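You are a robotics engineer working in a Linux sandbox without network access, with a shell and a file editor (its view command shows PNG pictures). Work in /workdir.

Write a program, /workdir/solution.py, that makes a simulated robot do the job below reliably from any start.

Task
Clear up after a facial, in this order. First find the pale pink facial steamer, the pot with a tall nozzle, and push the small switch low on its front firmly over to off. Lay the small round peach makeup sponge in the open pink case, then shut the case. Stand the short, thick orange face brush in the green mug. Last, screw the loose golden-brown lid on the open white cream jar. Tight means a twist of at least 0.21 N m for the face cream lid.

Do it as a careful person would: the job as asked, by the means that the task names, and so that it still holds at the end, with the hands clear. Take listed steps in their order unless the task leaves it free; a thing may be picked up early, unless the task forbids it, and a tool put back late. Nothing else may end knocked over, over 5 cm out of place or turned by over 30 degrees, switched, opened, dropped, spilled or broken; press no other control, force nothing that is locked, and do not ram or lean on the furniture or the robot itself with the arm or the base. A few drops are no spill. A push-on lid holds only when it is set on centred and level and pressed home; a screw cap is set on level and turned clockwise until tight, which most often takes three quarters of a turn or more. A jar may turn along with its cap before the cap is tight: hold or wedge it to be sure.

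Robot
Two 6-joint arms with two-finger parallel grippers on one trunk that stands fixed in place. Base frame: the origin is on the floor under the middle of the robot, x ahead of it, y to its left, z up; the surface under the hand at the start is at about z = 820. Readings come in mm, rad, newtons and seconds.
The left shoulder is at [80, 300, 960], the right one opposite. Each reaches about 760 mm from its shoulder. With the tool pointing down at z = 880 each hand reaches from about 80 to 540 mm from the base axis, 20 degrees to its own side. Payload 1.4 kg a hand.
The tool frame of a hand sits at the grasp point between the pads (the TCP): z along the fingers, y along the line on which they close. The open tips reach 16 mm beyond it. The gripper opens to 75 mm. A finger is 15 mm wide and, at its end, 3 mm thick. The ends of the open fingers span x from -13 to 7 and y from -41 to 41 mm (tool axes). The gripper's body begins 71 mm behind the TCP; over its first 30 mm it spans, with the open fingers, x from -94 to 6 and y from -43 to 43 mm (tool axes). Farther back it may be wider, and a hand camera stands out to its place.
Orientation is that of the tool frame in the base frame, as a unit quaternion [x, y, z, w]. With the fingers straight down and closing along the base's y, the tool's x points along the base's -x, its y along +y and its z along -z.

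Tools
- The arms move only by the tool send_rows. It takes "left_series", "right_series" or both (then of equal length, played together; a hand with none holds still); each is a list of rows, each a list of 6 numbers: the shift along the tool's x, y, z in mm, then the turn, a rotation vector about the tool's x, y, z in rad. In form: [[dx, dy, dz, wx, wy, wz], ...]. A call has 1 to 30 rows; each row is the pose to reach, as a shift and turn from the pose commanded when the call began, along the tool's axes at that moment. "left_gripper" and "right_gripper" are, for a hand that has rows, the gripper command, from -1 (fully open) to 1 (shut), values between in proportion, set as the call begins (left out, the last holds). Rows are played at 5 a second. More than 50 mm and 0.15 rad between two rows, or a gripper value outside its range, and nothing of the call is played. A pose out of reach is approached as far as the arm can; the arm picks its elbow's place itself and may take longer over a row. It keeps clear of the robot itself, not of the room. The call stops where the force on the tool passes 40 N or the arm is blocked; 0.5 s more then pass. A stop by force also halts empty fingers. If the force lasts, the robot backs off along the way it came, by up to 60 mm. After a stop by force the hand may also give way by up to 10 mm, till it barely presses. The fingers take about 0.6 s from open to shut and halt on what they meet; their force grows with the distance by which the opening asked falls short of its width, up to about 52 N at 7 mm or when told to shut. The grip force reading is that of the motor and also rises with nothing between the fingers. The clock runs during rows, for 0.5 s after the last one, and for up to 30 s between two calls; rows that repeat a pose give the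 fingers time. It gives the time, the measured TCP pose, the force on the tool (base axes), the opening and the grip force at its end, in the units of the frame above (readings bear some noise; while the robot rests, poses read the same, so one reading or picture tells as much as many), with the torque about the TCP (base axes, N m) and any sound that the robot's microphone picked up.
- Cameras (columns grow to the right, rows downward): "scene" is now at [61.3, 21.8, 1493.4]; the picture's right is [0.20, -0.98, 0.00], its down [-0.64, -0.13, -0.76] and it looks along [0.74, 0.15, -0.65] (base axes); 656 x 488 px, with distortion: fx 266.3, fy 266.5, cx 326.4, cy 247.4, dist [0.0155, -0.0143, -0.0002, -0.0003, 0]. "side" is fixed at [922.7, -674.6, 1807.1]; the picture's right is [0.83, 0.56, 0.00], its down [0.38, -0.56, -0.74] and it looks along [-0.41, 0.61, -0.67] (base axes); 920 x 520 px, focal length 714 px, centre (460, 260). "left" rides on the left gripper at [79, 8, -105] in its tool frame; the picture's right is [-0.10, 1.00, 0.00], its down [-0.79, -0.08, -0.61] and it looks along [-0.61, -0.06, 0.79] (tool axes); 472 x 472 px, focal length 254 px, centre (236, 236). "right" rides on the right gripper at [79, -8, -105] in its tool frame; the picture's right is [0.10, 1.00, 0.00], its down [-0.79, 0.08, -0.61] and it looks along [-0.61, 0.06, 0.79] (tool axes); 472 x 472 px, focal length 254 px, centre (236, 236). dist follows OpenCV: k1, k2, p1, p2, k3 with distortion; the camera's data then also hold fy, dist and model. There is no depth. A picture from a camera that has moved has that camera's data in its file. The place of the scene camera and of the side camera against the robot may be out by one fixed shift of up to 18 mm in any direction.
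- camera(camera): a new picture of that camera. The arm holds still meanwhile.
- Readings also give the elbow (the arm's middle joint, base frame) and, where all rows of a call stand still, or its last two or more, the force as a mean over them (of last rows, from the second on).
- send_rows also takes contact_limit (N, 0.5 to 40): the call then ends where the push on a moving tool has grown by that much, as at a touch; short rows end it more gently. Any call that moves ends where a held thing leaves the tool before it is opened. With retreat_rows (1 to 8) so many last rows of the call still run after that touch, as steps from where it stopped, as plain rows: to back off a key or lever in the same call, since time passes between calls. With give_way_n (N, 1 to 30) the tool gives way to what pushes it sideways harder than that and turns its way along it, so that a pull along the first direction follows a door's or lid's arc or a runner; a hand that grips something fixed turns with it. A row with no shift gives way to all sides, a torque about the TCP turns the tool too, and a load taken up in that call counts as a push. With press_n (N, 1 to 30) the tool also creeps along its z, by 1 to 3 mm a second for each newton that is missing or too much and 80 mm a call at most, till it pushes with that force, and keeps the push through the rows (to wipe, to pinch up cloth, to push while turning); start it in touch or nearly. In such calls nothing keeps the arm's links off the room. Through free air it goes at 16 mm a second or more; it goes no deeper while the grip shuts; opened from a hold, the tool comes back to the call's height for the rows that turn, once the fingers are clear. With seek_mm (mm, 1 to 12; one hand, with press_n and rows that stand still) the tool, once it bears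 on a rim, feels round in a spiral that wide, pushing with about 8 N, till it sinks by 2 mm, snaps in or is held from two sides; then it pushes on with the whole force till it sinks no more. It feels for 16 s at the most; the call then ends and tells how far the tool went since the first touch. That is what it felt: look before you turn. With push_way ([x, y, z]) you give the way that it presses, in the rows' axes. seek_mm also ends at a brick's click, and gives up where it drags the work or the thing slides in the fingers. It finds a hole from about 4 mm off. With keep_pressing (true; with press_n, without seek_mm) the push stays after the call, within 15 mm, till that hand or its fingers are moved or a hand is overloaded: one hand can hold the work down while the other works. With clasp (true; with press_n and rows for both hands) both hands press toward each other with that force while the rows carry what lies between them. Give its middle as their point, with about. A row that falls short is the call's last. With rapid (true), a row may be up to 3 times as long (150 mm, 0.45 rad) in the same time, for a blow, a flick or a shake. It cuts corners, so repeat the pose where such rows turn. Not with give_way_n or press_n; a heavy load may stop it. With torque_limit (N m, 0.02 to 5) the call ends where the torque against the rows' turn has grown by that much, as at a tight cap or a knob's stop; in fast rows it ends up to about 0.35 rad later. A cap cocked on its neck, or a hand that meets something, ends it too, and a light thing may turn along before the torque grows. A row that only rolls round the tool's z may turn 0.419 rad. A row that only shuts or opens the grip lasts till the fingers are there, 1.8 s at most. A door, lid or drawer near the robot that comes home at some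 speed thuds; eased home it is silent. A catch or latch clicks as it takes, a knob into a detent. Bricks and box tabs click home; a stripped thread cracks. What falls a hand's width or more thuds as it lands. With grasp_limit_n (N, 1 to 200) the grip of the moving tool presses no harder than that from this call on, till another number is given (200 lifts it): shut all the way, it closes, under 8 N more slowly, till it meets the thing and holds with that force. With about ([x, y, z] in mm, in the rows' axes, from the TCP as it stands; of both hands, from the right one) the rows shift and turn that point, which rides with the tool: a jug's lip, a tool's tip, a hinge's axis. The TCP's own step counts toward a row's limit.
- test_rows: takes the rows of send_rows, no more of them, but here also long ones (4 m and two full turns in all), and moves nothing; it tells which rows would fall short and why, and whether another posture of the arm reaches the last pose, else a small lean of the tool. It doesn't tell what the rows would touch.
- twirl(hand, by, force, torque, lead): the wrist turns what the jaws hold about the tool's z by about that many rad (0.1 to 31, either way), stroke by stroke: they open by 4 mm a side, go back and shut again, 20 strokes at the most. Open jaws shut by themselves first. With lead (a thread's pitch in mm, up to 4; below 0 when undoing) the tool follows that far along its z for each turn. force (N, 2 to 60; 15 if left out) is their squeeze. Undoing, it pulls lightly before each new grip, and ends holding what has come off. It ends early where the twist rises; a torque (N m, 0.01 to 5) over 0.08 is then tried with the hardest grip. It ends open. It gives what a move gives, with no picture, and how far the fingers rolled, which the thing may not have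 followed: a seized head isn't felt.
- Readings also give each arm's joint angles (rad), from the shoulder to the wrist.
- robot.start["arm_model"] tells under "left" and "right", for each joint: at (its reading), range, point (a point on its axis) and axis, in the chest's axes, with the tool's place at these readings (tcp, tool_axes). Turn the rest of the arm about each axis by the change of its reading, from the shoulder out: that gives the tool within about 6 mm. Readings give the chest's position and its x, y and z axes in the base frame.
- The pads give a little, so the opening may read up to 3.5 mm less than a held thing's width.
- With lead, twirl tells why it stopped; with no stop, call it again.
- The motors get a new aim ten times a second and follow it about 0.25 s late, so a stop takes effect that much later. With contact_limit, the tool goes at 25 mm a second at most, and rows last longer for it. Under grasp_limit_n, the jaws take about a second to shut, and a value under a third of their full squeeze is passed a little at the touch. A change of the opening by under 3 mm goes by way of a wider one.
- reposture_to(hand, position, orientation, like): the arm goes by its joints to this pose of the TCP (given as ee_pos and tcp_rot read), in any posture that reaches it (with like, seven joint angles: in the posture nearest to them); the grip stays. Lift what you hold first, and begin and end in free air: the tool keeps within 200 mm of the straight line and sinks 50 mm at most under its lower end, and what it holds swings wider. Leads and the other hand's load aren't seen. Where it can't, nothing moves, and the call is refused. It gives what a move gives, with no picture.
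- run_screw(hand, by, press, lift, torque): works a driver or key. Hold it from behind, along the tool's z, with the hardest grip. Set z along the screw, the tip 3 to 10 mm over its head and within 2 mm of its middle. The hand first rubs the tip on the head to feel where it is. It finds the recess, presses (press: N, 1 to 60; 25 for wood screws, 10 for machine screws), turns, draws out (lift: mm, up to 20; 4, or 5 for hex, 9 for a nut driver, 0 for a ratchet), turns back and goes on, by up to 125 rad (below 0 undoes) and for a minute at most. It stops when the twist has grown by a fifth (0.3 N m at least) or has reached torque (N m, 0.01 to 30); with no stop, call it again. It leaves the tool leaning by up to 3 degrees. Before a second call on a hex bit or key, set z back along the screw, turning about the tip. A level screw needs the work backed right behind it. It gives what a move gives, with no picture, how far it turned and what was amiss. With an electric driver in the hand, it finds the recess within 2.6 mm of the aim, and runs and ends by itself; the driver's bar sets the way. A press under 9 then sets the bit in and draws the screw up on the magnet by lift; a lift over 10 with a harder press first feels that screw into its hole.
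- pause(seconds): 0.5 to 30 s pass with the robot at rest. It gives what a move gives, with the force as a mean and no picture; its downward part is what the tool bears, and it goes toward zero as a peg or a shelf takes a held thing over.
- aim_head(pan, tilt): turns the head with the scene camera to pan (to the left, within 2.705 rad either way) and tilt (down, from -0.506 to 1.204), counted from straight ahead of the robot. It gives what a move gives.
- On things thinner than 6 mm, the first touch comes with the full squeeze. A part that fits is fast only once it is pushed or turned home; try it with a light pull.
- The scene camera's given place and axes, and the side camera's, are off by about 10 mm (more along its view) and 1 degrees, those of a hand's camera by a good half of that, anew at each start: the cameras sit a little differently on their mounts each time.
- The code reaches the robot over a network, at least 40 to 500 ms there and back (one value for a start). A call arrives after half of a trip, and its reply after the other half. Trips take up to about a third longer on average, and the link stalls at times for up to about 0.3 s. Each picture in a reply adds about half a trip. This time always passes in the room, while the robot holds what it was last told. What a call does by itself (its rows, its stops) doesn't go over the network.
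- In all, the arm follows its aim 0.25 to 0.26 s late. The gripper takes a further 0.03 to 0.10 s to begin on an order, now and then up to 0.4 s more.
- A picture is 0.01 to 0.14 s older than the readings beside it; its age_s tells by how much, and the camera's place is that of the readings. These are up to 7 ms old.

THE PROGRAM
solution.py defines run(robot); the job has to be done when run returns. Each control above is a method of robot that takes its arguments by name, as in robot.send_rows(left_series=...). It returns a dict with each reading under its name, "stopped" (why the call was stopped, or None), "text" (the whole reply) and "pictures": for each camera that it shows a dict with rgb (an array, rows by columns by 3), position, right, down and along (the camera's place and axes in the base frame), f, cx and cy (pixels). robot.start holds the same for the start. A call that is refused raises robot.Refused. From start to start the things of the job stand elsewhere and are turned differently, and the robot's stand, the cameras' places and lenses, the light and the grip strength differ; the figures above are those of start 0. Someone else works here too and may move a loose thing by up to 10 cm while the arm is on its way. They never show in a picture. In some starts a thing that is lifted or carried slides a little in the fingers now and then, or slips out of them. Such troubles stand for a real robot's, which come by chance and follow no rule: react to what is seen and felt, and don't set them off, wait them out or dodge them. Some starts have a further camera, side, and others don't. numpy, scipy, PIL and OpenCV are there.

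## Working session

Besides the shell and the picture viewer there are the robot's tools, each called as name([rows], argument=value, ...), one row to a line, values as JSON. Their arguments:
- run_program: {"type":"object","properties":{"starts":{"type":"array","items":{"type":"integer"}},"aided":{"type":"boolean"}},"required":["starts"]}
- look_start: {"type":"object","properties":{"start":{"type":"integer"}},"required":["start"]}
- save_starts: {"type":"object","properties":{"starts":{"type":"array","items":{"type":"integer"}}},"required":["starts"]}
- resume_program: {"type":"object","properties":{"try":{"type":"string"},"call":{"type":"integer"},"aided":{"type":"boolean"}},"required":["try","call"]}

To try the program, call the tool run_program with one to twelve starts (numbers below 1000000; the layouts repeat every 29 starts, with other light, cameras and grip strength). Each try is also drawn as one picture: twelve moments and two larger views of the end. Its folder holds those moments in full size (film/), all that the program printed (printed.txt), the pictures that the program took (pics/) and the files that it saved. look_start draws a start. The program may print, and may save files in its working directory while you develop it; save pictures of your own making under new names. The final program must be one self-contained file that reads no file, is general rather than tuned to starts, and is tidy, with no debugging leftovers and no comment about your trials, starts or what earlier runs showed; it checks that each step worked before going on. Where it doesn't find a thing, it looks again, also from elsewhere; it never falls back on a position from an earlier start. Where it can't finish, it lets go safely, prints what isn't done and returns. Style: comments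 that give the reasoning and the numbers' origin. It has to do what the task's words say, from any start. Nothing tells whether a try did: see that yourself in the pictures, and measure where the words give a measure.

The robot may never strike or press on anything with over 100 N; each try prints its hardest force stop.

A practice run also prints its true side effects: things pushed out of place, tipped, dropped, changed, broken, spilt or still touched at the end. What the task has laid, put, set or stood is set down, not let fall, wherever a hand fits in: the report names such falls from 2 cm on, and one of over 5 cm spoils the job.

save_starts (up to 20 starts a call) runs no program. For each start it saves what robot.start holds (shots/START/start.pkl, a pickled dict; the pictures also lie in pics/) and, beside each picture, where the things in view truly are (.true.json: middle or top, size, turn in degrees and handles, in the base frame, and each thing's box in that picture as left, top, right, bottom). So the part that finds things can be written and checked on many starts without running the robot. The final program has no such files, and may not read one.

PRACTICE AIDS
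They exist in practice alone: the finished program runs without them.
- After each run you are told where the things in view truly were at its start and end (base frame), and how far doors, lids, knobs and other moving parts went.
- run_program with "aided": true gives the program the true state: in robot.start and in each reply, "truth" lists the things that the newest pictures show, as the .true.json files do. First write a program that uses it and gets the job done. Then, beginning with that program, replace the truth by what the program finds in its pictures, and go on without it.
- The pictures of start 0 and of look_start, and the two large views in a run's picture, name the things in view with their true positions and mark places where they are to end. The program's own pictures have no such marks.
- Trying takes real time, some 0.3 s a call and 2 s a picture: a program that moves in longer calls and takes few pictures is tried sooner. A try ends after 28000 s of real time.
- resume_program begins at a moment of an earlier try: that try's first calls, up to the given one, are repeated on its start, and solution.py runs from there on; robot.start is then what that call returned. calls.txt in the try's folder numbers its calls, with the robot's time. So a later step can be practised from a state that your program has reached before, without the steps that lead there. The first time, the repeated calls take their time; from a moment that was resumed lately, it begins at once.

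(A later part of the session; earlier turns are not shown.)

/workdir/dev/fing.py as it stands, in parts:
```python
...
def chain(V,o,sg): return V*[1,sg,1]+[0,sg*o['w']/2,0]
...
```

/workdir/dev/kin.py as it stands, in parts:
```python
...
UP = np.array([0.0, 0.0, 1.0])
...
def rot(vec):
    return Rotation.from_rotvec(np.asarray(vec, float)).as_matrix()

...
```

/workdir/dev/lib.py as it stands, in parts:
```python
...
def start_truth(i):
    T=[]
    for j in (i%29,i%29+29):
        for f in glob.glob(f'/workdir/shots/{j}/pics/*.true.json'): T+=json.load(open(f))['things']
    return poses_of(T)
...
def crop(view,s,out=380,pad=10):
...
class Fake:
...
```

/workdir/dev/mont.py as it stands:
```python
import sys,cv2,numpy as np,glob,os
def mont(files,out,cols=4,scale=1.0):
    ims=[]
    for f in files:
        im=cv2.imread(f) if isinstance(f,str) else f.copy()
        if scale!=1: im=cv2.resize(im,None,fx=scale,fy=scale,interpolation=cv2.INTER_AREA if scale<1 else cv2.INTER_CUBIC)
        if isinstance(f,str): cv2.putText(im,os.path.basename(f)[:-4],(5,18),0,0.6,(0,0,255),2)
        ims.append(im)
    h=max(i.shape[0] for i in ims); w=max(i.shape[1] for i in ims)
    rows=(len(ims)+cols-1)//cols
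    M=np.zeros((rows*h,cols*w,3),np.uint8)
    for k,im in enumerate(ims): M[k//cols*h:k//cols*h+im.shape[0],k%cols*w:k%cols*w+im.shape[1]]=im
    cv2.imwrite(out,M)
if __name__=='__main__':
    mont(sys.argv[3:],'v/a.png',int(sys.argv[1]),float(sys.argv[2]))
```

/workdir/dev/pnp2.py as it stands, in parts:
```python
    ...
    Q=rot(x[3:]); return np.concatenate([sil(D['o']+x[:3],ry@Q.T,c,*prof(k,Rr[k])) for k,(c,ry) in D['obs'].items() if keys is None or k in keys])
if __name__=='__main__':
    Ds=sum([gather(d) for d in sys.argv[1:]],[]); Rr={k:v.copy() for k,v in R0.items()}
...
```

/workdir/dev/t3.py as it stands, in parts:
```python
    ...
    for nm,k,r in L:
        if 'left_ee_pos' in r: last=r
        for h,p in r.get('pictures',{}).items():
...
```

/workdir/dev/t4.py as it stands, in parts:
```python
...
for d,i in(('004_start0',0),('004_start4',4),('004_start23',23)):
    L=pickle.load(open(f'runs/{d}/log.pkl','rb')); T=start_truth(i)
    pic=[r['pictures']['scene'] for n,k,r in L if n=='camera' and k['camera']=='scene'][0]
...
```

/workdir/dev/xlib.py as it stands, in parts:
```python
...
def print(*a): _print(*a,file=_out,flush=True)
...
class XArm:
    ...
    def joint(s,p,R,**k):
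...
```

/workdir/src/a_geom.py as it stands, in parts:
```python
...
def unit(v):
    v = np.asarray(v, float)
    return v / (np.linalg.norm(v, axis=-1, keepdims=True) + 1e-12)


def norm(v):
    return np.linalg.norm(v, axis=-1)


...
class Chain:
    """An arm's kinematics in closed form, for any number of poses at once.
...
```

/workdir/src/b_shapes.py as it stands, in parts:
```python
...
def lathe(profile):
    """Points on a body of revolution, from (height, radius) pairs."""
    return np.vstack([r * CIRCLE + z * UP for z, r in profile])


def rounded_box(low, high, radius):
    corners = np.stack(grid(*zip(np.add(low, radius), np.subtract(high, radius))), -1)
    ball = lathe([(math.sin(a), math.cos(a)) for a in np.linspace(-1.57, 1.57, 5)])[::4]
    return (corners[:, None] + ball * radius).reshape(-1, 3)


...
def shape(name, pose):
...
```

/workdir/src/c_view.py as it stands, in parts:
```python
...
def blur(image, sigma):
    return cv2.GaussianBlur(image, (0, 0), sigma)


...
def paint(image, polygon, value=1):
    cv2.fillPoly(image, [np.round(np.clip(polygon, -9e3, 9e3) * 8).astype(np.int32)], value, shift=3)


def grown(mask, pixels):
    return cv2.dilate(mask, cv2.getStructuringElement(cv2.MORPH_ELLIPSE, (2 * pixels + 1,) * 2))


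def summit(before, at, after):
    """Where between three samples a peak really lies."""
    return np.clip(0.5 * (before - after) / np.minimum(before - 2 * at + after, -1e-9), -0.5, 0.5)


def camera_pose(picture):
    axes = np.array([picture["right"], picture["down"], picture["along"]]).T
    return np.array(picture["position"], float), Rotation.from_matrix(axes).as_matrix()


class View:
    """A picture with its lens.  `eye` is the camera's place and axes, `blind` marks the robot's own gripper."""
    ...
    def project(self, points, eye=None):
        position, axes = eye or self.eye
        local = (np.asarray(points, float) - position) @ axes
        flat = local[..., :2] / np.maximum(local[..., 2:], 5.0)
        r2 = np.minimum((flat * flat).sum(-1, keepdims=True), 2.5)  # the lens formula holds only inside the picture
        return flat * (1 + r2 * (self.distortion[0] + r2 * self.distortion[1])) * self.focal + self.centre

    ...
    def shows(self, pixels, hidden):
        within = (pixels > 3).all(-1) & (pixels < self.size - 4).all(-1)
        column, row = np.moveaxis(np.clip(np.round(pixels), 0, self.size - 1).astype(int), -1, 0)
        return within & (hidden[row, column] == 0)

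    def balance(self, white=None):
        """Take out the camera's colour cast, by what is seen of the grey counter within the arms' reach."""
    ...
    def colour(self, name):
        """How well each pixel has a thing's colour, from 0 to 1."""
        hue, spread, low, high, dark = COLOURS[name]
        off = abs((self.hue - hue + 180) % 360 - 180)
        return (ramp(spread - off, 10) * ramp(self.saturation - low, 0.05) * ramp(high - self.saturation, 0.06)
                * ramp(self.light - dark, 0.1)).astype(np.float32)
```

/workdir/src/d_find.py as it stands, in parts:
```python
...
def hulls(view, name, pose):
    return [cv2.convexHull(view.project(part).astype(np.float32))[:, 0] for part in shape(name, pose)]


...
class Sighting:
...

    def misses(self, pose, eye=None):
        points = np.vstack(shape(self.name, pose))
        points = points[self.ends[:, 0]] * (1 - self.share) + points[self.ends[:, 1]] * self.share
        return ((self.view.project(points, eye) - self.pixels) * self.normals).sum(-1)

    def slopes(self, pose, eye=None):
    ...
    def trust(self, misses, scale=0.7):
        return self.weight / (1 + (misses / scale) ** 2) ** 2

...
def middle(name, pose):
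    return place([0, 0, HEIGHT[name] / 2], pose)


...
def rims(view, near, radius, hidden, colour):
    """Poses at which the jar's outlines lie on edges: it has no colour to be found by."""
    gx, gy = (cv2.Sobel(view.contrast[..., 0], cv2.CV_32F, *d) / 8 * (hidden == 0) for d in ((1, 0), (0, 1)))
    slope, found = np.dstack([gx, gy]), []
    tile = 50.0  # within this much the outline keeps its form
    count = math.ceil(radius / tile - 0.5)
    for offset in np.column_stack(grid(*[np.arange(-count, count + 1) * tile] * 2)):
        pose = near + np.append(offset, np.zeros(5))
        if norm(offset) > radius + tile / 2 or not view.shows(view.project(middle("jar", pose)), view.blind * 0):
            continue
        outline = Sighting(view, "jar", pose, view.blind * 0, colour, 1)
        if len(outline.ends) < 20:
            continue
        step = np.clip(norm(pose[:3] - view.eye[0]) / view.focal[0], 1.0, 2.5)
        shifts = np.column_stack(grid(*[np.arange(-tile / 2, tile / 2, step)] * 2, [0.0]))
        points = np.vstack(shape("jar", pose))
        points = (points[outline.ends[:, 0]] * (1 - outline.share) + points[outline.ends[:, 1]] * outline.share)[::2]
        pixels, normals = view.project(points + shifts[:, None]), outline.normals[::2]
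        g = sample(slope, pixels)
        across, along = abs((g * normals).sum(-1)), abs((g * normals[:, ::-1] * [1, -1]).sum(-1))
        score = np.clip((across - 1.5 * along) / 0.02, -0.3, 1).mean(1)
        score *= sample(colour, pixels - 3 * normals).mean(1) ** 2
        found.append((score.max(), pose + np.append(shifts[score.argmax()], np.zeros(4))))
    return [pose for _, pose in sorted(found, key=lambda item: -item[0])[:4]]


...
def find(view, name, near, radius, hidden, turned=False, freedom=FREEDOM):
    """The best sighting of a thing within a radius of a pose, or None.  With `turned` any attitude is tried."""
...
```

View /workdir/v/a.png

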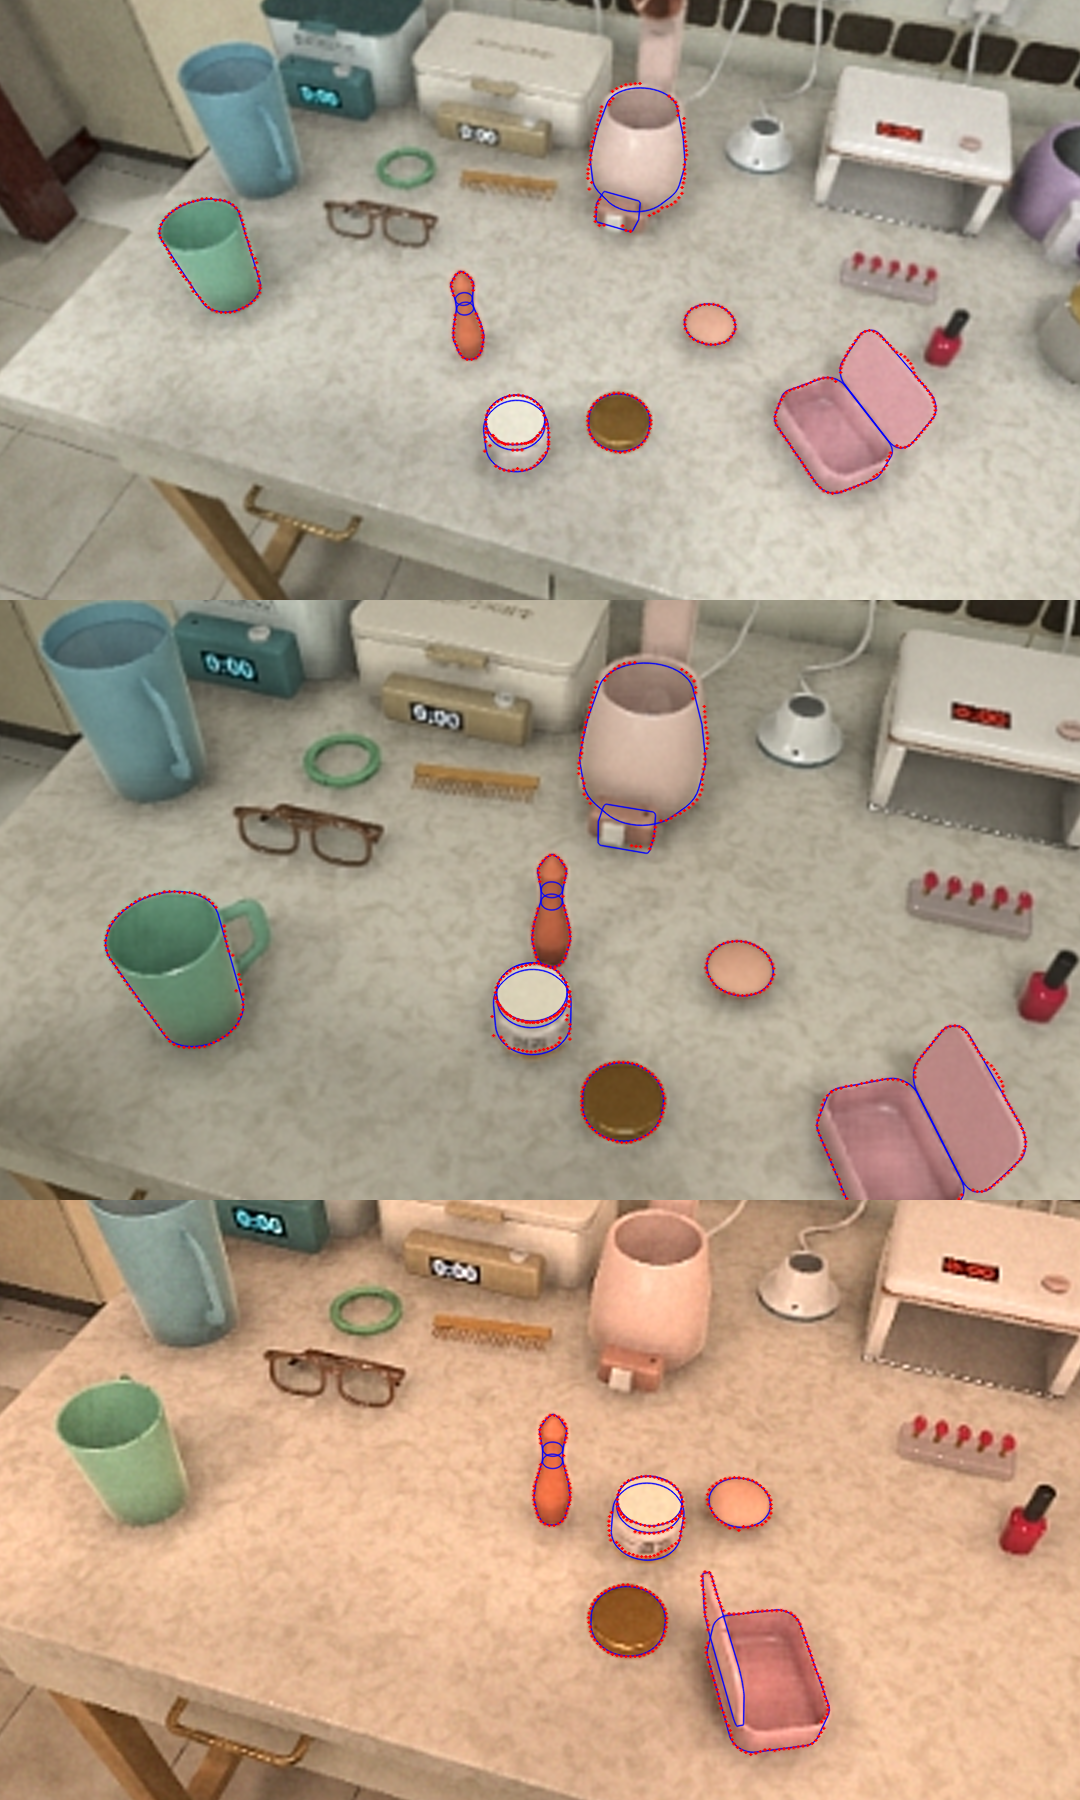

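```bash
cd /workdir && python3 - <<'E'
s=open('src/d_find.py').read()
s=s.replace('''    def misses(self, pose, eye=None):
        points = np.vstack(shape(self.name, pose))
        points = points[self.ends[:, 0]] * (1 - self.share) + points[self.ends[:, 1]] * self.share
        return ((self.view.project(points, eye) - self.pixels) * self.normals).sum(-1)
''','''    def points(self, pose):
        corners = np.vstack(shape(self.name, pose))
        return corners[self.ends[:, 0]] * (1 - self.share) + corners[self.ends[:, 1]] * self.share

    def misses(self, pose, eye=None):
        return ((self.view.project(self.points(pose), eye) - self.pixels) * self.normals).sum(-1)
''')
s=s.replace('''        points = np.vstack(shape("jar", pose))
        points = (points[outline.ends[:, 0]] * (1 - outline.share) + points[outline.ends[:, 1]] * outline.share)[::2]
        pixels, normals = view.project(points + shifts[:, None]), outline.normals[::2]
''','''        pixels, normals = view.project(outline.points(pose)[::2] + shifts[:, None]), outline.normals[::2]
''')
s+='''

# The outline of one finger as its camera sees it, in the tool frame with the jaws shut; fitted to pictures.
FINGER = np.array([[5, 31, -66], [7, 6.6, -12.5], [7, 1.5, 16], [7, 0, 16], [-4, 0, 15], [-41, 0, -30], [-80, 0, -66]])
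PALM = np.array([[12, -90, -59], [12, 90, -59], [50, 90, -110], [50, -90, -110]])


def finger(width, side):
    return (FINGER + [0, width / 2, 0]) * [1, side, 1]


def fingertip(view, mount, width, side):
    """Where a fingertip is in the picture, to within 30 px of where the mount puts it; None if it is unclear."""
    outline = view.project(finger(width, side), mount)
    corner = np.round(outline[2]).astype(int) - [14, 8]
    fine = np.ones((128, 116), np.float32)
    paint(fine, (outline - corner + 0.5) * 4 - 0.5, 0)
    template = blur(cv2.resize(fine, (29, 32), interpolation=cv2.INTER_AREA), 0.9)
    x, y = corner - 30
    light = view.rgb[y:y + 92, x:x + 89].max(-1)
    match = cv2.matchTemplate(np.minimum(light, np.median(light[:60])), template, cv2.TM_CCOEFF_NORMED)
    row, column = np.add(np.unravel_index(match[1:-1, 1:-1].argmax(), (59, 59)), 1)
    shift = [column + summit(*match[row, column - 1:column + 2]), row + summit(*match[row - 1:row + 2, column])]
    return outline[2] + shift - 30 if match[row, column] > 0.93 else None
'''
open('src/d_find.py','w').write(s)
E
cat > src/e_belief.py <<'E'
# ------------------------------------------------------------------------------------------------------ belief

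ON_COUNTER = np.array([40, 40, 0.4, 0.004, 0.004, 0.5, 0.03])  # the spread of a pose that was just found
SHOVED = np.array([60, 60, 0, 0, 0, 0.6, 0])  # what another person's hand can do to it


class Belief:
    """A Kalman filter over named blocks of numbers: the things' poses and the errors of arms and cameras."""

    def __init__(self):
        self.slots, self.mean, self.covariance = {}, np.zeros(0), np.zeros((0, 0))

    def __contains__(self, name):
        return name in self.slots

    def __getitem__(self, name):
        return self.mean[self.slots[name]]

    def spread(self, name):
        return np.sqrt(np.diag(self.covariance)[self.slots[name]])

    def put(self, name, value, spread):
        if name not in self:
            self.slots[name] = len(self.mean) + np.arange(len(value))
            self.mean, self.covariance = np.pad(self.mean, (0, len(value))), np.pad(self.covariance, (0, len(value)))
        self.fade(name, 0, spread)
        self.mean[self.slots[name]] = value

    def fade(self, name, keep, spread):
        """Shrink a block toward zero by the factor `keep`, and add fresh uncertainty."""
        slot, factor = self.slots[name], np.ones(len(self.mean))
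        factor[slot] = keep
        self.mean, self.covariance = self.mean * factor, self.covariance * np.outer(factor, factor)
        self.covariance[slot, slot] += np.square(spread) + 1e-12

    def solve(self, slopes, misses, loose=()):
        """Weigh misses of unit variance against the belief: the new mean and covariance, and the surprise."""
        root = np.linalg.cholesky(self.covariance + 1e-12 * np.eye(len(self.mean)))
        for name in loose:
            root = np.hstack([root, np.eye(len(root))[:, self.slots[name]] * SHOVED])
        A = slopes @ root
        inverse = np.linalg.inv(np.eye(A.shape[1]) + A.T @ A)
        z = -inverse @ A.T @ misses
        return self.mean + root @ z, root @ inverse @ root.T, z @ z + norm(misses + A @ z) ** 2

    def measure(self, name, misses_of):
        """Learn from misses (in units of their noise) that depend on one block alone."""
        value, misses = self[name], misses_of(self[name])
        slopes = np.zeros((len(misses), len(self.mean)))
        slopes[:, self.slots[name]] = np.column_stack([misses_of(value + d) - misses
                                                       for d in 1e-4 * np.eye(len(value))]) / 1e-4
        self.mean, self.covariance, _ = self.solve(slopes, misses)

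    def linearise(self, at, camera, eye_of, sightings):
        errors = at[self.slots[camera]]
        eye, others = eye_of(errors), [eye_of(errors + d) for d in 1e-4 * np.eye(len(errors))]
        rows = []
        for s in sightings:
            pose = at[self.slots[s.name]]
            points, misses, slopes = s.points(pose), s.misses(pose, eye), np.zeros((len(s.pixels), len(at)))
            pixels = np.array([s.view.project(points, other) for other in others]) - s.view.project(points, eye)
            slopes[:, self.slots[camera]] = (pixels * s.normals).sum(-1).T / 1e-4
            slopes[:, self.slots[s.name]] = s.slopes(pose, eye)
            # Neighbouring edge points err together: an outline counts as ten points, each good to 0.3 px and
            # 0.3 mm, and as a whole it may look 0.3 px too fat or thin.
            noise = math.hypot(0.3, 0.3 * s.view.focal[0] / norm(points.mean(0) - eye[0]))
            weight = s.trust(s.misses(s.pose))
            weight = np.sqrt(weight * min(1, 10 / weight.sum())) / noise
            row = np.column_stack([slopes, misses + slopes @ (self.mean - at)]) * weight[:, None]
            share = 1 - 1 / math.sqrt(1 + (0.3 * norm(weight)) ** 2)
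            rows.append(row - share * np.outer(unit(weight), unit(weight) @ row))
        rows = np.vstack(rows)
        return rows[:, :-1], rows[:, -1]

    def absorb(self, camera, eye_of, sightings):
        """Learn from one picture's sightings.  Returns the names of things that must have been moved."""
        at, moved = self.mean.copy(), []
        for s in sightings:
            at[self.slots[s.name]] = s.pose
        system = self.linearise(at, camera, eye_of, sightings)
        while len(moved) < len(sightings):
            surprise, name = min((self.solve(*system, moved + [s.name])[2], s.name)
                                 for s in sightings if s.name not in moved)
            if self.solve(*system, moved)[2] - surprise < 20:  # chance gives about 3
                break
            moved.append(name)
        system = self.linearise(self.solve(*system, moved)[0], camera, eye_of, sightings)
        self.mean, self.covariance, _ = self.solve(*system, moved)
        return moved
E
cat > src/f_arm.py <<'E'
# -------------------------------------------------------------------------------------------------------- arms

# An arm's errors: each joint's fixed offset, each joint's play, the give of three joints under the arm's weight,
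# a shift of the whole arm, and the shift and turn of the camera on its mount.
OFFSET, PLAY, GIVE, SHIFT, MOUNT = slice(0, 6), slice(6, 12), slice(12, 15), slice(15, 18), slice(18, 24)
PLAY_SPREAD = np.array([0.1, 0.1, 0.1, 0.2, 0.25, 0.3]) * DEG
ARM_SPREAD = np.concatenate([np.array([1, 1, 1, 2, 2, 2]) * DEG, PLAY_SPREAD, [0.5 * DEG] * 3, [2] * 3, [5] * 3,
                             [0.5 * DEG] * 3])


class Arm:
    """One arm.  Its callers speak of true poses; readings and commands are converted here."""

    def __init__(self, robot, side, belief):
        self.robot, self.side, self.belief = robot, side, belief
        self.chain = Chain(robot.start["arm_model"][side], np.array(robot.start["chest position"]))
        self.read(robot.start)
        self.command = self.reading
        position, axes = camera_pose(robot.start["pictures"][side])
        self.mount = self.reading[1].T @ (position - self.reading[0]), self.reading[1].T @ axes
        self.q_at_picture, self.tips_seen, self.white = self.q, 0, None
        belief.put(side, np.zeros(len(ARM_SPREAD)), ARM_SPREAD)

    def read(self, reply):
        self.reading = (np.array(reply[self.side + "_ee_pos"], float),
                        Rotation.from_quat(reply[self.side + "_tcp_rot"]).as_matrix())
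        self.q = self.chain.solve(*self.reading)[0]
        self.width, self.force = reply[self.side + "_width"], np.array(reply[self.side + "_wrist_force"])
        self.torque = np.array(reply[self.side + "_ft_torque"])

    @staticmethod
    def bias(q, errors):
        """True joint angles less read ones.  The give grows with the lever of what hangs on a joint."""
        upper, fore, hand = math.cos(q[1]), math.cos(q[1] - q[2]), math.sin(q[1] - q[2] - q[3])
        levers = np.array([upper + 0.6 * fore + 0.3 * hand, fore + 0.5 * hand, hand])
        return errors[OFFSET] + errors[PLAY] + np.concatenate([[0], errors[GIVE] * levers, [0, 0]])

    def pose(self, errors=None):
        errors = self.belief[self.side] if errors is None else errors
        p, R = self.chain.pose(self.q + self.bias(self.q, errors))
        return p + errors[SHIFT], R

    def mounted(self, errors):
        return self.mount[0] + errors[MOUNT][:3], rot(errors[MOUNT][3:]) @ self.mount[1]

    def eye(self, errors, pose=None):
        (p, R), (position, axes) = pose or self.pose(errors), self.mounted(errors)
        return p + R @ position, R @ axes

    def view(self):
        """A picture from the hand's camera.  The first ones with open jaws also tell how the camera is mounted."""
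        view = View(self.robot.camera(camera=self.side)["pictures"][self.side])
        keep = np.ones(len(ARM_SPREAD))
        keep[PLAY] = np.exp(-0.1 - abs(self.q - self.q_at_picture) / 0.3)  # play changes as a joint travels
        self.belief.fade(self.side, keep, ARM_SPREAD * np.sqrt(1 - keep ** 2))
        self.q_at_picture = self.q
        if self.tips_seen < 3 and self.width > 70:
            tips = [fingertip(view, self.mounted(self.belief[self.side]), self.width, side) for side in (-1, 1)]
            if all(tip is not None for tip in tips):
                model = [finger(self.width, side)[2] for side in (-1, 1)]
                self.belief.measure(self.side, lambda e: (view.project(model, self.mounted(e)) - tips).ravel() / 0.8)
                self.tips_seen += 1
        errors = self.belief[self.side]
        for outline in (finger(self.width, -1), finger(self.width, 1), PALM):
            paint(view.blind, view.project(outline, self.mounted(errors)))
        view.blind, view.eye = grown(view.blind, 4 if self.tips_seen else 15), self.eye(errors)
        view.balance()
        return view
E
cat > dev/replay.py <<'E'
from lib import *
class Rob:
    def __init__(s,start): s.start=start; s.next=None
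    def camera(s,camera): return s.next
def scene_eye(v):
    p,C=v.eye
    return lambda e:(p+e[:3],C@rot(e[3:]))
def hidden_for(v,name,B,names):
    m=np.zeros_like(v.blind); d=lambda n:norm(middle(n,B[n])-v.eye[0])
    for n in names:
        if n!=name and n in B and d(n)<d(name) and {n,name}!={'switch','steamer'} and n!='switch' and (middle(n,B[n])-v.eye[0])@v.eye[1][:,2]>30:
            for h in hulls(v,n,B[n]): paint(m,h)
    return grown(m,2)|v.blind
def replay(d,i,use_truth=False,names=('sponge','case','brush','lid','jar','mug','switch','steamer'),learn=None,verbose=True):
    L=pickle.load(open(f'runs/{d}/log.pkl','rb')); T=start_truth(i); rob=Rob(L[0][2]); B=Belief()
    arms={h:Arm(rob,h,B) for h in('left','right')}; out=[]
    for n in names:
        if use_truth: B.put(n,T[n],[.3,.3,.2,.002,.002,.005,.005])
        else: B.put(n,T[n]+np.r_[8,-8,0,0,0,0,0],ON_COUNTER*[1,1,1,1,1,.2,5 if n=='switch' else 1])
    for h in arms: rob.next=L[0][2]; arms[h].view()
    for k,(nm,kw,r) in enumerate(L):
        if 'left_ee_pos' in r:
            for a in arms.values(): a.read(r)
        if nm!='camera' or kw['camera'] not in arms: continue
        a=arms[kw['camera']]; rob.next=r; t=time.time(); v=a.view(); S=[]; miss=[]
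        for n in names:
            hid=hidden_for(v,n,B,names)
            if not v.shows(v.project(middle(n,B[n])),hid): continue
            s=find(v,n,B[n],40,hid)
            (S if s else miss).append(s or n)
        U=[s for s in S if learn is None or s.name in learn]
        pre={s.name:round(float(np.median(abs(s.misses(B[s.name])))),1) for s in S}
        mv=B.absorb(a.side,a.eye,U) if U else []
        v.eye=a.eye(B[a.side])
        if verbose: print(k,a.side,pre,'miss',miss,'moved',mv,round(time.time()-t,1))
        out.append((k,a.side,v,S))
    if verbose:
        for h in arms: e=B[h]; print(h,np.degrees(e[OFFSET]),np.degrees(e[GIVE]),e[SHIFT],e[MOUNT]*[1,1,1,57,57,57],arms[h].tips_seen)
        for n in names: print(n,B[n]-T[n])
    return out,B,T
if __name__=='__main__':
    out,B,T=replay(sys.argv[1],int(sys.argv[2]),learn=('sponge','case','brush','lid','jar'))
E
python3 dev/replay.py 005_start0 0;python3 dev/replay.py 005_start4 4
```

```text
9 left {'sponge': 2.7, 'lid': 5.1, 'jar': 9.7, 'switch': 2.0, 'steamer': 3.4} miss [] moved [] 0.3
11 left {'sponge': 1.5, 'brush': 8.1, 'lid': 2.6, 'switch': 2.4, 'steamer': 1.7} miss [] moved [] 0.2
13 left {'brush': 1.3, 'lid': 3.7, 'jar': 4.1, 'switch': 4.5, 'steamer': 2.8} miss [] moved [] 0.3
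15 left {'case': 4.9, 'brush': 0.8, 'lid': 2.4, 'jar': 2.3, 'steamer': 4.0} miss ['switch'] moved [] 0.3
17 left {'sponge': 0.5, 'case': 2.0, 'brush': 0.3, 'lid': 0.7, 'jar': 0.9} miss ['switch'] moved [] 0.3
19 left {'case': 1.1, 'brush': 2.5, 'lid': 0.6, 'jar': 1.6, 'steamer': 1.9} miss ['switch'] moved [] 0.3
21 left {'sponge': 0.9, 'case': 1.4, 'brush': 2.4, 'lid': 1.2, 'jar': 1.5, 'switch': 2.2, 'steamer': 2.3} miss [] moved [] 0.3
23 left {'sponge': 1.9, 'brush': 2.8, 'lid': 2.4, 'jar': 3.1} miss [] moved [] 0.2
25 left {'brush': 1.1, 'jar': 1.4, 'switch': 3.0, 'steamer': 2.6} miss [] moved [] 0.2
27 left {'sponge': 0.8, 'case': 0.9, 'brush': 1.1, 'lid': 0.9, 'jar': 1.0, 'switch': 2.3, 'steamer': 2.9} miss [] moved [] 0.3
29 left {'sponge': 2.3, 'brush': 2.1, 'lid': 2.8, 'switch': 1.9} miss [] moved [] 0.1
31 left {'sponge': 1.4, 'brush': 2.1, 'lid': 1.3, 'jar': 1.5, 'switch': 2.6, 'steamer': 1.4} miss [] moved [] 0.3
33 left {'sponge': 0.8, 'case': 1.2, 'brush': 1.3, 'lid': 0.8, 'jar': 0.9} miss [] moved [] 0.3
35 left {'sponge': 0.9, 'lid': 0.8, 'jar': 0.6, 'switch': 3.9, 'steamer': 2.5} miss [] moved [] 0.3
37 left {'sponge': 0.4, 'case': 0.9, 'brush': 0.6, 'lid': 0.3, 'jar': 0.5} miss ['switch', 'steamer'] moved [] 0.3
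39 left {'sponge': 1.4, 'brush': 1.1, 'lid': 0.9, 'jar': 1.4, 'steamer': 1.8} miss ['switch'] moved [] 0.3
41 left {'sponge': 1.6, 'brush': 0.9, 'lid': 1.6, 'jar': 1.7, 'switch': 4.2} miss ['steamer'] moved [] 0.3
43 left {'brush': 0.3, 'jar': 0.4, 'switch': 3.1, 'steamer': 5.5} miss [] moved [] 0.3
45 left {'case': 0.7, 'brush': 0.3, 'lid': 0.3, 'jar': 0.4, 'switch': 2.9, 'steamer': 2.1} miss [] moved [] 0.3
47 left {'sponge': 0.9, 'brush': 1.3, 'jar': 0.8, 'steamer': 3.7} miss ['switch'] moved [] 0.2
49 left {'sponge': 0.6, 'lid': 1.0, 'jar': 0.3, 'switch': 4.0, 'steamer': 2.3} miss [] moved [] 0.3
51 left {'sponge': 1.0, 'case': 1.8, 'lid': 1.2, 'jar': 1.8} miss [] moved [] 0.3
56 right {'sponge': 4.2, 'brush': 1.2, 'lid': 5.0, 'jar': 4.8} miss ['switch', 'steamer'] moved [] 0.2
58 right {'sponge': 2.9, 'brush': 3.8, 'lid': 4.1, 'jar': 3.8, 'mug': 0.7, 'switch': 0.9, 'steamer': 1.7} miss [] moved [] 0.3
60 right {'sponge': 5.8, 'case': 3.7, 'brush': 2.5, 'lid': 4.5, 'jar': 3.3, 'mug': 1.0, 'switch': 5.0, 'steamer': 3.0} miss [] moved [] 0.3
62 right {'sponge': 1.3, 'brush': 1.2, 'lid': 0.8} miss ['switch'] moved [] 0.1
64 right {'sponge': 1.3, 'case': 1.1, 'switch': 5.2, 'steamer': 3.8} miss [] moved [] 0.1
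66 right {'sponge': 2.3, 'case': 1.7, 'brush': 0.9, 'lid': 1.5} miss [] moved [] 0.2
68 right {'sponge': 1.4, 'case': 0.9, 'switch': 4.1, 'steamer': 1.9} miss [] moved [] 0.1
70 right {'sponge': 1.3, 'case': 1.0, 'steamer': 1.4} miss ['switch'] moved [] 0.2
72 right {'sponge': 0.2, 'case': 0.5, 'switch': 1.8, 'steamer': 3.5} miss [] moved [] 0.1
74 right {'sponge': 1.1, 'case': 1.5, 'brush': 2.0, 'lid': 1.7, 'jar': 2.6, 'mug': 7.9} miss [] moved [] 0.3
76 right {'sponge': 1.6, 'case': 1.2, 'brush': 0.6, 'lid': 1.7, 'jar': 2.1, 'switch': 4.4, 'steamer': 3.8} miss [] moved [] 0.3
78 right {'lid': 1.3, 'steamer': 5.0} miss ['switch'] moved [] 0.1
left [ 0.78  0.12  0.17 -0.12 -0.32  1.96] [-0.07  0.05  0.31] [ 0.25 -1.75  0.77] [-7.34 -2.35  4.18  0.01 -0.17  0.06] 1
right [ 0.04 -0.25 -0.15 -1.    0.35  1.13] [-0.35 -0.03  0.07] [-0.18  1.63 -0.52] [-5.16  4.65  8.21 -0.24  0.31 -0.15] 0
sponge [ 1.74  2.46 -0.17 -0.    0.    0.11  0.  ]
case [ 3.47  2.36 -0.37  0.   -0.    0.01 -0.01]
brush [ 0.81  0.96  0.18 -0.    0.   -0.02  0.  ]
lid [ 2.01  1.39 -0.15  0.    0.    0.06  0.  ]
jar [ 1.89  0.72  0.51 -0.    0.    0.    0.  ]
mug [ 8. -8.  0.  0.  0.  0.  0.]
switch [ 8. -8.  0.  0.  0.  0.  0.]
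steamer [ 8. -8.  0.  0.  0.  0.  0.]
9 left {'sponge': 1.5, 'brush': 4.0, 'lid': 2.6, 'jar': 4.5, 'mug': 3.3, 'steamer': 3.0} miss [] moved [] 0.3
11 left {'sponge': 0.4, 'brush': 0.6, 'lid': 1.0, 'switch': 4.5} miss ['jar', 'steamer'] moved [] 0.3
13 left {'sponge': 1.0, 'brush': 0.8, 'lid': 1.1} miss ['jar'] moved [] 0.3
15 left {'sponge': 0.6, 'case': 9.6, 'brush': 0.4, 'lid': 0.5, 'mug': 8.0, 'switch': 4.3, 'steamer': 3.8} miss ['jar'] moved [] 0.3
17 left {'sponge': 1.1, 'case': 1.3, 'brush': 1.6, 'lid': 1.0, 'steamer': 6.0} miss ['jar', 'switch'] moved [] 0.3
19 left {'sponge': 0.5, 'brush': 0.3, 'lid': 0.6, 'switch': 7.1} miss ['jar', 'steamer'] moved [] 0.3
21 left {'sponge': 0.7, 'case': 1.7, 'brush': 0.9, 'lid': 0.7, 'jar': 1.3, 'mug': 8.2} miss [] moved ['jar'] 0.3
23 left {'sponge': 0.5, 'case': 0.5, 'lid': 0.6, 'mug': 9.5, 'switch': 5.6} miss ['jar', 'steamer'] moved [] 0.3
25 left {'brush': 2.5, 'lid': 1.3, 'jar': 6.0, 'switch': 5.2} miss ['steamer'] moved ['jar'] 0.3
27 left {'sponge': 2.3, 'brush': 3.5, 'lid': 1.9} miss ['jar'] moved ['sponge'] 0.3
29 left {'sponge': 5.4, 'brush': 1.1, 'switch': 6.9, 'steamer': 7.6} miss ['jar'] moved ['sponge'] 0.3
31 left {'sponge': 1.0, 'case': 1.6, 'brush': 0.9, 'lid': 1.5, 'jar': 4.7, 'switch': 3.5, 'steamer': 3.4} miss [] moved ['jar'] 0.3
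33 left {'sponge': 0.4, 'lid': 0.8, 'jar': 1.7, 'mug': 10.2, 'steamer': 5.8} miss ['switch'] moved ['jar'] 0.3
35 left {'sponge': 0.9, 'case': 1.1, 'brush': 0.4, 'lid': 1.0} miss ['jar'] moved [] 0.3
37 left {'sponge': 0.6, 'brush': 0.6, 'lid': 0.8, 'jar': 0.7, 'steamer': 4.8} miss ['switch'] moved [] 0.3
39 left {'sponge': 0.5, 'case': 1.0, 'brush': 0.9, 'lid': 0.7, 'switch': 2.8} miss ['jar', 'steamer'] moved [] 0.3
41 left {'sponge': 0.5, 'brush': 0.9, 'lid': 0.6, 'jar': 1.9, 'mug': 8.1, 'switch': 4.9, 'steamer': 5.2} miss [] moved ['jar'] 0.3
43 left {'brush': 1.5, 'switch': 11.1, 'steamer': 5.0} miss ['jar'] moved [] 0.3
45 left {'sponge': 1.3, 'brush': 1.1, 'lid': 0.8, 'mug': 7.0, 'switch': 6.6, 'steamer': 4.0} miss ['jar'] moved [] 0.3
47 left {'sponge': 0.6, 'brush': 0.3, 'jar': 5.3, 'steamer': 5.5} miss ['switch'] moved ['jar'] 0.3
49 left {'sponge': 0.5, 'case': 1.5, 'lid': 0.8, 'jar': 0.8, 'mug': 6.6, 'switch': 4.3, 'steamer': 3.5} miss [] moved [] 0.3
51 left {'sponge': 0.5, 'case': 1.3, 'brush': 0.9, 'lid': 0.6, 'jar': 1.0, 'switch': 4.1, 'steamer': 3.6} miss [] moved [] 0.3
56 right {'sponge': 8.3, 'case': 12.5, 'brush': 10.9, 'switch': 2.7} miss ['steamer'] moved ['sponge'] 0.2
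58 right {'sponge': 6.5, 'case': 8.0, 'brush': 3.3, 'lid': 9.7, 'jar': 9.9, 'steamer': 6.5} miss ['switch'] moved [] 0.3
60 right {'sponge': 1.9, 'brush': 1.4, 'lid': 2.9, 'jar': 2.7, 'mug': 5.4, 'switch': 7.3} miss ['steamer'] moved [] 0.3
62 right {'brush': 3.7, 'lid': 2.4, 'jar': 3.1} miss [] moved [] 0.2
64 right {'sponge': 0.2, 'brush': 0.5, 'lid': 1.1, 'jar': 0.4, 'switch': 7.5} miss ['steamer'] moved [] 0.3
66 right {'sponge': 1.1, 'case': 1.7, 'brush': 0.5, 'lid': 0.8, 'switch': 6.3} miss ['steamer'] moved [] 0.2
68 right {'sponge': 0.7, 'case': 1.0, 'brush': 1.0, 'lid': 0.9, 'switch': 7.3} miss ['jar', 'steamer'] moved [] 0.3
70 right {'sponge': 1.0, 'case': 1.5, 'brush': 1.4, 'lid': 1.0, 'jar': 1.1, 'mug': 2.5} miss [] moved [] 0.3
72 right {'sponge': 2.7, 'case': 2.6, 'lid': 2.0, 'jar': 2.0, 'switch': 5.6, 'steamer': 4.5} miss [] moved [] 0.2
74 right {'sponge': 0.8, 'case': 0.6, 'brush': 1.0, 'lid': 0.7, 'jar': 0.8, 'switch': 6.1, 'steamer': 3.9} miss [] moved [] 0.3
76 right {'sponge': 0.5, 'case': 0.7, 'lid': 0.5, 'switch': 4.3, 'steamer': 4.3} miss [] moved [] 0.2
78 right {'lid': 1.2, 'jar': 1.2, 'mug': 13.7} miss ['case'] moved [] 0.2
left [ 0.35  0.07  0.17  0.69  0.69 -0.48] [-0.08 -0.17  0.51] [ 0.64 -1.18 -0.5 ] [-1.12 -4.97  4.27 -0.28  0.3   0.63] 1
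right [ 0.32 -0.18 -0.62 -0.09  1.01  0.36] [-0.35 -0.28  0.33] [-0.52  1.03  0.61] [-1.17  6.34 -0.04 -0.59 -0.27 -0.16] 0
sponge [0.01 5.4  0.21 0.   0.   0.07 0.  ]
case [ 2.78  4.27 -0.38 -0.   -0.01  0.01 -0.02]
brush [-2.09  3.93 -0.17 -0.    0.    0.02  0.  ]
lid [-0.36  3.48  0.33  0.   -0.    0.05  0.  ]
jar [-1.1   3.54  0.01 -0.   -0.   -0.12  0.  ]
mug [ 8. -8.  0.  0.  0.  0.  0.]
switch [ 8. -8.  0.  0.  0.  0.  0.]
steamer [ 8. -8.  0.  0.  0.  0.  0.]
```

```bash
cd /workdir && cat > dev/t5.py <<'E'
from replay import *
V=[]
for d,i in(('005_start0',0),('005_start4',4)):
    out,B,T=replay(d,i,True,learn=('sponge','case','brush','lid'),verbose=False)
    V+=[(i,k,v,T) for k,h,v,S in out]
pickle.dump([(i,k,v.rgb.astype(np.uint8),v.eye,v.blind,T) for i,k,v,T in V],open('dev/views.pkl','wb'))
E
python3 dev/t5.py; cat > dev/t6.py <<'E'
from lib import *
def views():
    for i,k,rgb,eye,blind,T in pickle.load(open('dev/views.pkl','rb')):
        v=View(dict(rgb=rgb,f=253.8,cx=236,cy=236,position=eye[0],right=eye[1][:,0],down=eye[1][:,1],along=eye[1][:,2])); v.blind=blind; v.balance(); v.i=i; v.k=k
        yield v,T
def best(name,n):
    c=[(norm(middle(name,T[name])-v.eye[0]),v,T) for v,T in VS if v.shows(v.project(np.vstack(shape(name,T[name]))),v.blind).mean()>.9]
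    return [(v,T) for _,v,T in sorted(c,key=lambda a:a[0])[:n]]
VS=list(views())
if __name__=='__main__':
    ims=[]
    for name in sys.argv[1:]:
        ims+=[crop(v,Fake(name,T[name]),330,8) for v,T in best(name,5)]
        while len(ims)%5: ims.append(ims[-1]*0)
    mont(ims,'v/a.png',5)
E
python3 dev/t6.py switch steamer mug jar
```

```text
(no output)
```

View /workdir/v/a.png

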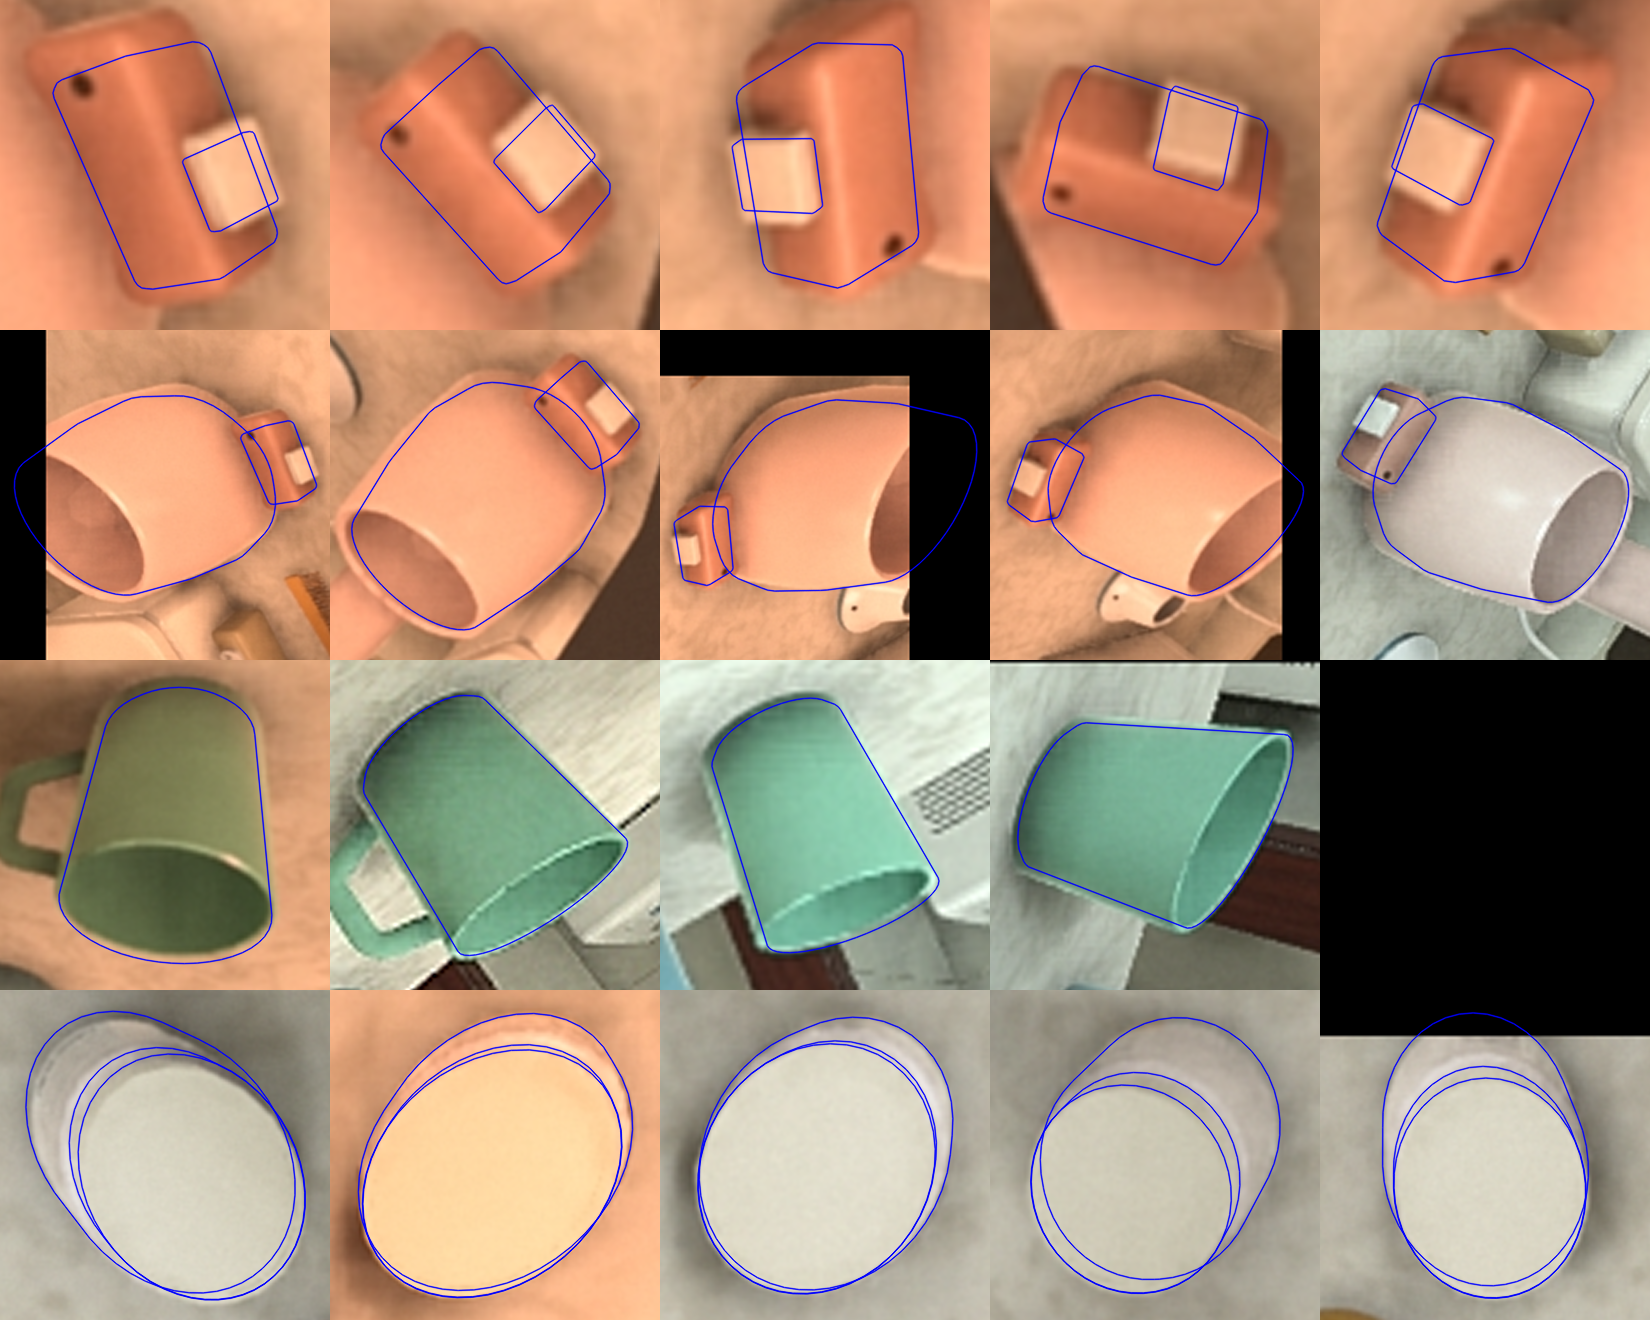

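```bash
cd /workdir && cat > dev/t7.py <<'E'
from t6 import *
from scipy.optimize import least_squares
def ring(z,L,W,c): return np.sign(CIRCLE+1e-9)*[L-c,W-c,0]+CIRCLE*c+z*UP
BUILD={
 'sponge':([26.5,14,14,1.15],lambda p:[lathe([(p[1]+p[2]*np.sign(a)*abs(math.sin(a))**p[3],p[0]*math.cos(a)**p[3]) for a in np.linspace(-1.5,1.5,15)])]),
 'lid':([29,29,10,28,12.2,26,13],lambda p:[lathe([(0,p[0]),(p[2],p[1]),(p[4],p[3]),(p[6],p[5])])]),
 'mug':([30,33,4,37.5,98],lambda p:[lathe([(0,p[0]),(p[2],p[1]),(p[4],p[3])])]),
 'jar':([26.5,46,26.5,36,27,30,3,30,31,28,35],lambda p:[lathe([(p[1],p[0])]),lathe([(p[3],p[2]),(p[1],p[0])]),lathe([(0,p[4]),(p[6],p[5]),(p[8],p[7]),(p[10],p[9])])]),
 'brush':([10.5,12.4,15.6,14,8.3,8.2,10.8,6.3,2,24,40,68,82,102,112],lambda p:(lambda B:[lathe(B[:5]),lathe(B[4:6]),lathe(B[5:])])(list(zip([0,5,*p[9:],118],p[:9])))),
 'case':([50,34,16,4,5,36,50,34,16,37,41,0],lambda p:[np.vstack([ring(0,p[0]-p[3],p[1]-p[3],p[2]-p[3]),ring(p[4],*p[:3]),ring(p[5],*p[:3])]),np.vstack([ring(p[9],*p[6:9]),ring(p[10],*p[6:9])])+[0,p[11],0]]),
 'switch':([-4,9,6,26,1,0,-33,19,1,31,24,3],lambda p:[rounded_box([p[0],-p[1],p[2]],[p[4],p[1],p[3]],.8),rounded_box([p[5],p[6],p[8]],[p[10],p[7],p[9]],p[11])]),
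 'steamer':([44,54,57,51,40,115,75,-7],lambda p:[lathe([(2,p[0]),(20,p[1]),(45,p[2]),(80,p[3]),(p[5],p[4])])+[p[6],p[7],0],PARTS['switch'][1]]),
}
ims=[]
for name in sys.argv[1:]:
    p0,build=BUILD[name]; p0=np.array(p0,float); p=p0.copy()
    for it in range(4):
        PARTS[name]=build(p); S=[]
        for v,T in VS:
            if not v.shows(v.project(middle(name,T[name])),v.blind) or norm(middle(name,T[name])-v.eye[0])>(520 if name=='mug' else 400): continue
            hid=np.zeros_like(v.blind); d=lambda n:norm(middle(n,T[n])-v.eye[0])
            for n in T:
                if n!=name and n not in('switch','steamer') and d(n)<d(name) and (middle(n,T[n])-v.eye[0])@v.eye[1][:,2]>30:
                    for h in hulls(v,n,T[n]): paint(hid,h)
            hid=grown(hid,2)|v.blind
            s=fit(v,name,T[name],hid,v.colour(name),np.array([1,1,1,.005,.005,.005,.005]))
            if s: s.T=T[name]; s.J=s.slopes(s.pose)*[1,1,.6,.004,.004,.005,.002]; s.w=np.sqrt(s.trust(s.misses(s.pose),1.5 if it<2 else .7))*.6; S.append(s)
        def f(q):
            PARTS[name]=build(q); out=[(q-p0)/(3 if name!='sponge' else np.array([3,3,3,.3]))]
            for s in S:
                r=s.misses(s.T)*s.w; A=s.J*s.w[:,None]; z=-np.linalg.solve(A.T@A+np.eye(7),A.T@r); out+=[r+A@z,z]
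            return np.concatenate(out)
        p=least_squares(f,p,max_nfev=6).x
    PARTS[name]=build(p)
    print(name,len(S),p.round(2).tolist(),'support',np.median([s.support for s in S]).round(2),np.median([s.overlap for s in S]).round(2))
    S.sort(key=lambda s:norm(s.pose[:3]-s.view.eye[0]))
    ims+=[crop(s.view,s,330,8) for s in (S[:10:2]+S)[:5]]
mont(ims,'v/a.png',5)
E
time python3 dev/t7.py sponge brush case lid jar mug switch steamer; python3 - <<'E'
import cv2
im=cv2.imread('/workdir/v/a.png'); cv2.imwrite('/workdir/v/b.png',im[660:1980])
E
```

```text
sponge 25 [26.92, 13.39, 13.81, 1.09] support 1.0 0.97
brush 41 [10.52, 12.28, 15.36, 13.73, 7.88, 8.28, 10.48, 6.02, 1.72, 28.42, 39.48, 71.81, 80.73, 103.59, 111.83] support 1.0 0.93
case 24 [49.98, 33.98, 16.69, 5.43, 6.16, 35.11, 49.33, 33.16, 15.87, 36.09, 40.16, -0.54] support 0.83 0.99
lid 51 [29.74, 30.04, 10.27, 29.54, 11.56, 26.0, 13.0] support 1.0 0.97
jar 49 [26.85, 46.47, 26.49, 36.13, 27.5, 30.11, 4.21, 29.86, 30.86, 28.05, 35.02] support 0.86 0.86
mug 9 [32.75, 34.18, 2.79, 39.17, 94.72] support 0.89 0.98
switch 4 [-4.26, 9.62, 6.06, 26.32, 2.97, 1.83, -34.46, 23.04, 0.72, 31.09, 26.58, 4.17] support 0.71 0.89
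steamer 6 [44.63, 56.92, 56.82, 52.51, 39.03, 114.43, 79.79, -5.84] support 0.64 0.76
real	0m14.922s
user	0m17.316s
sys	0m0.418s
```

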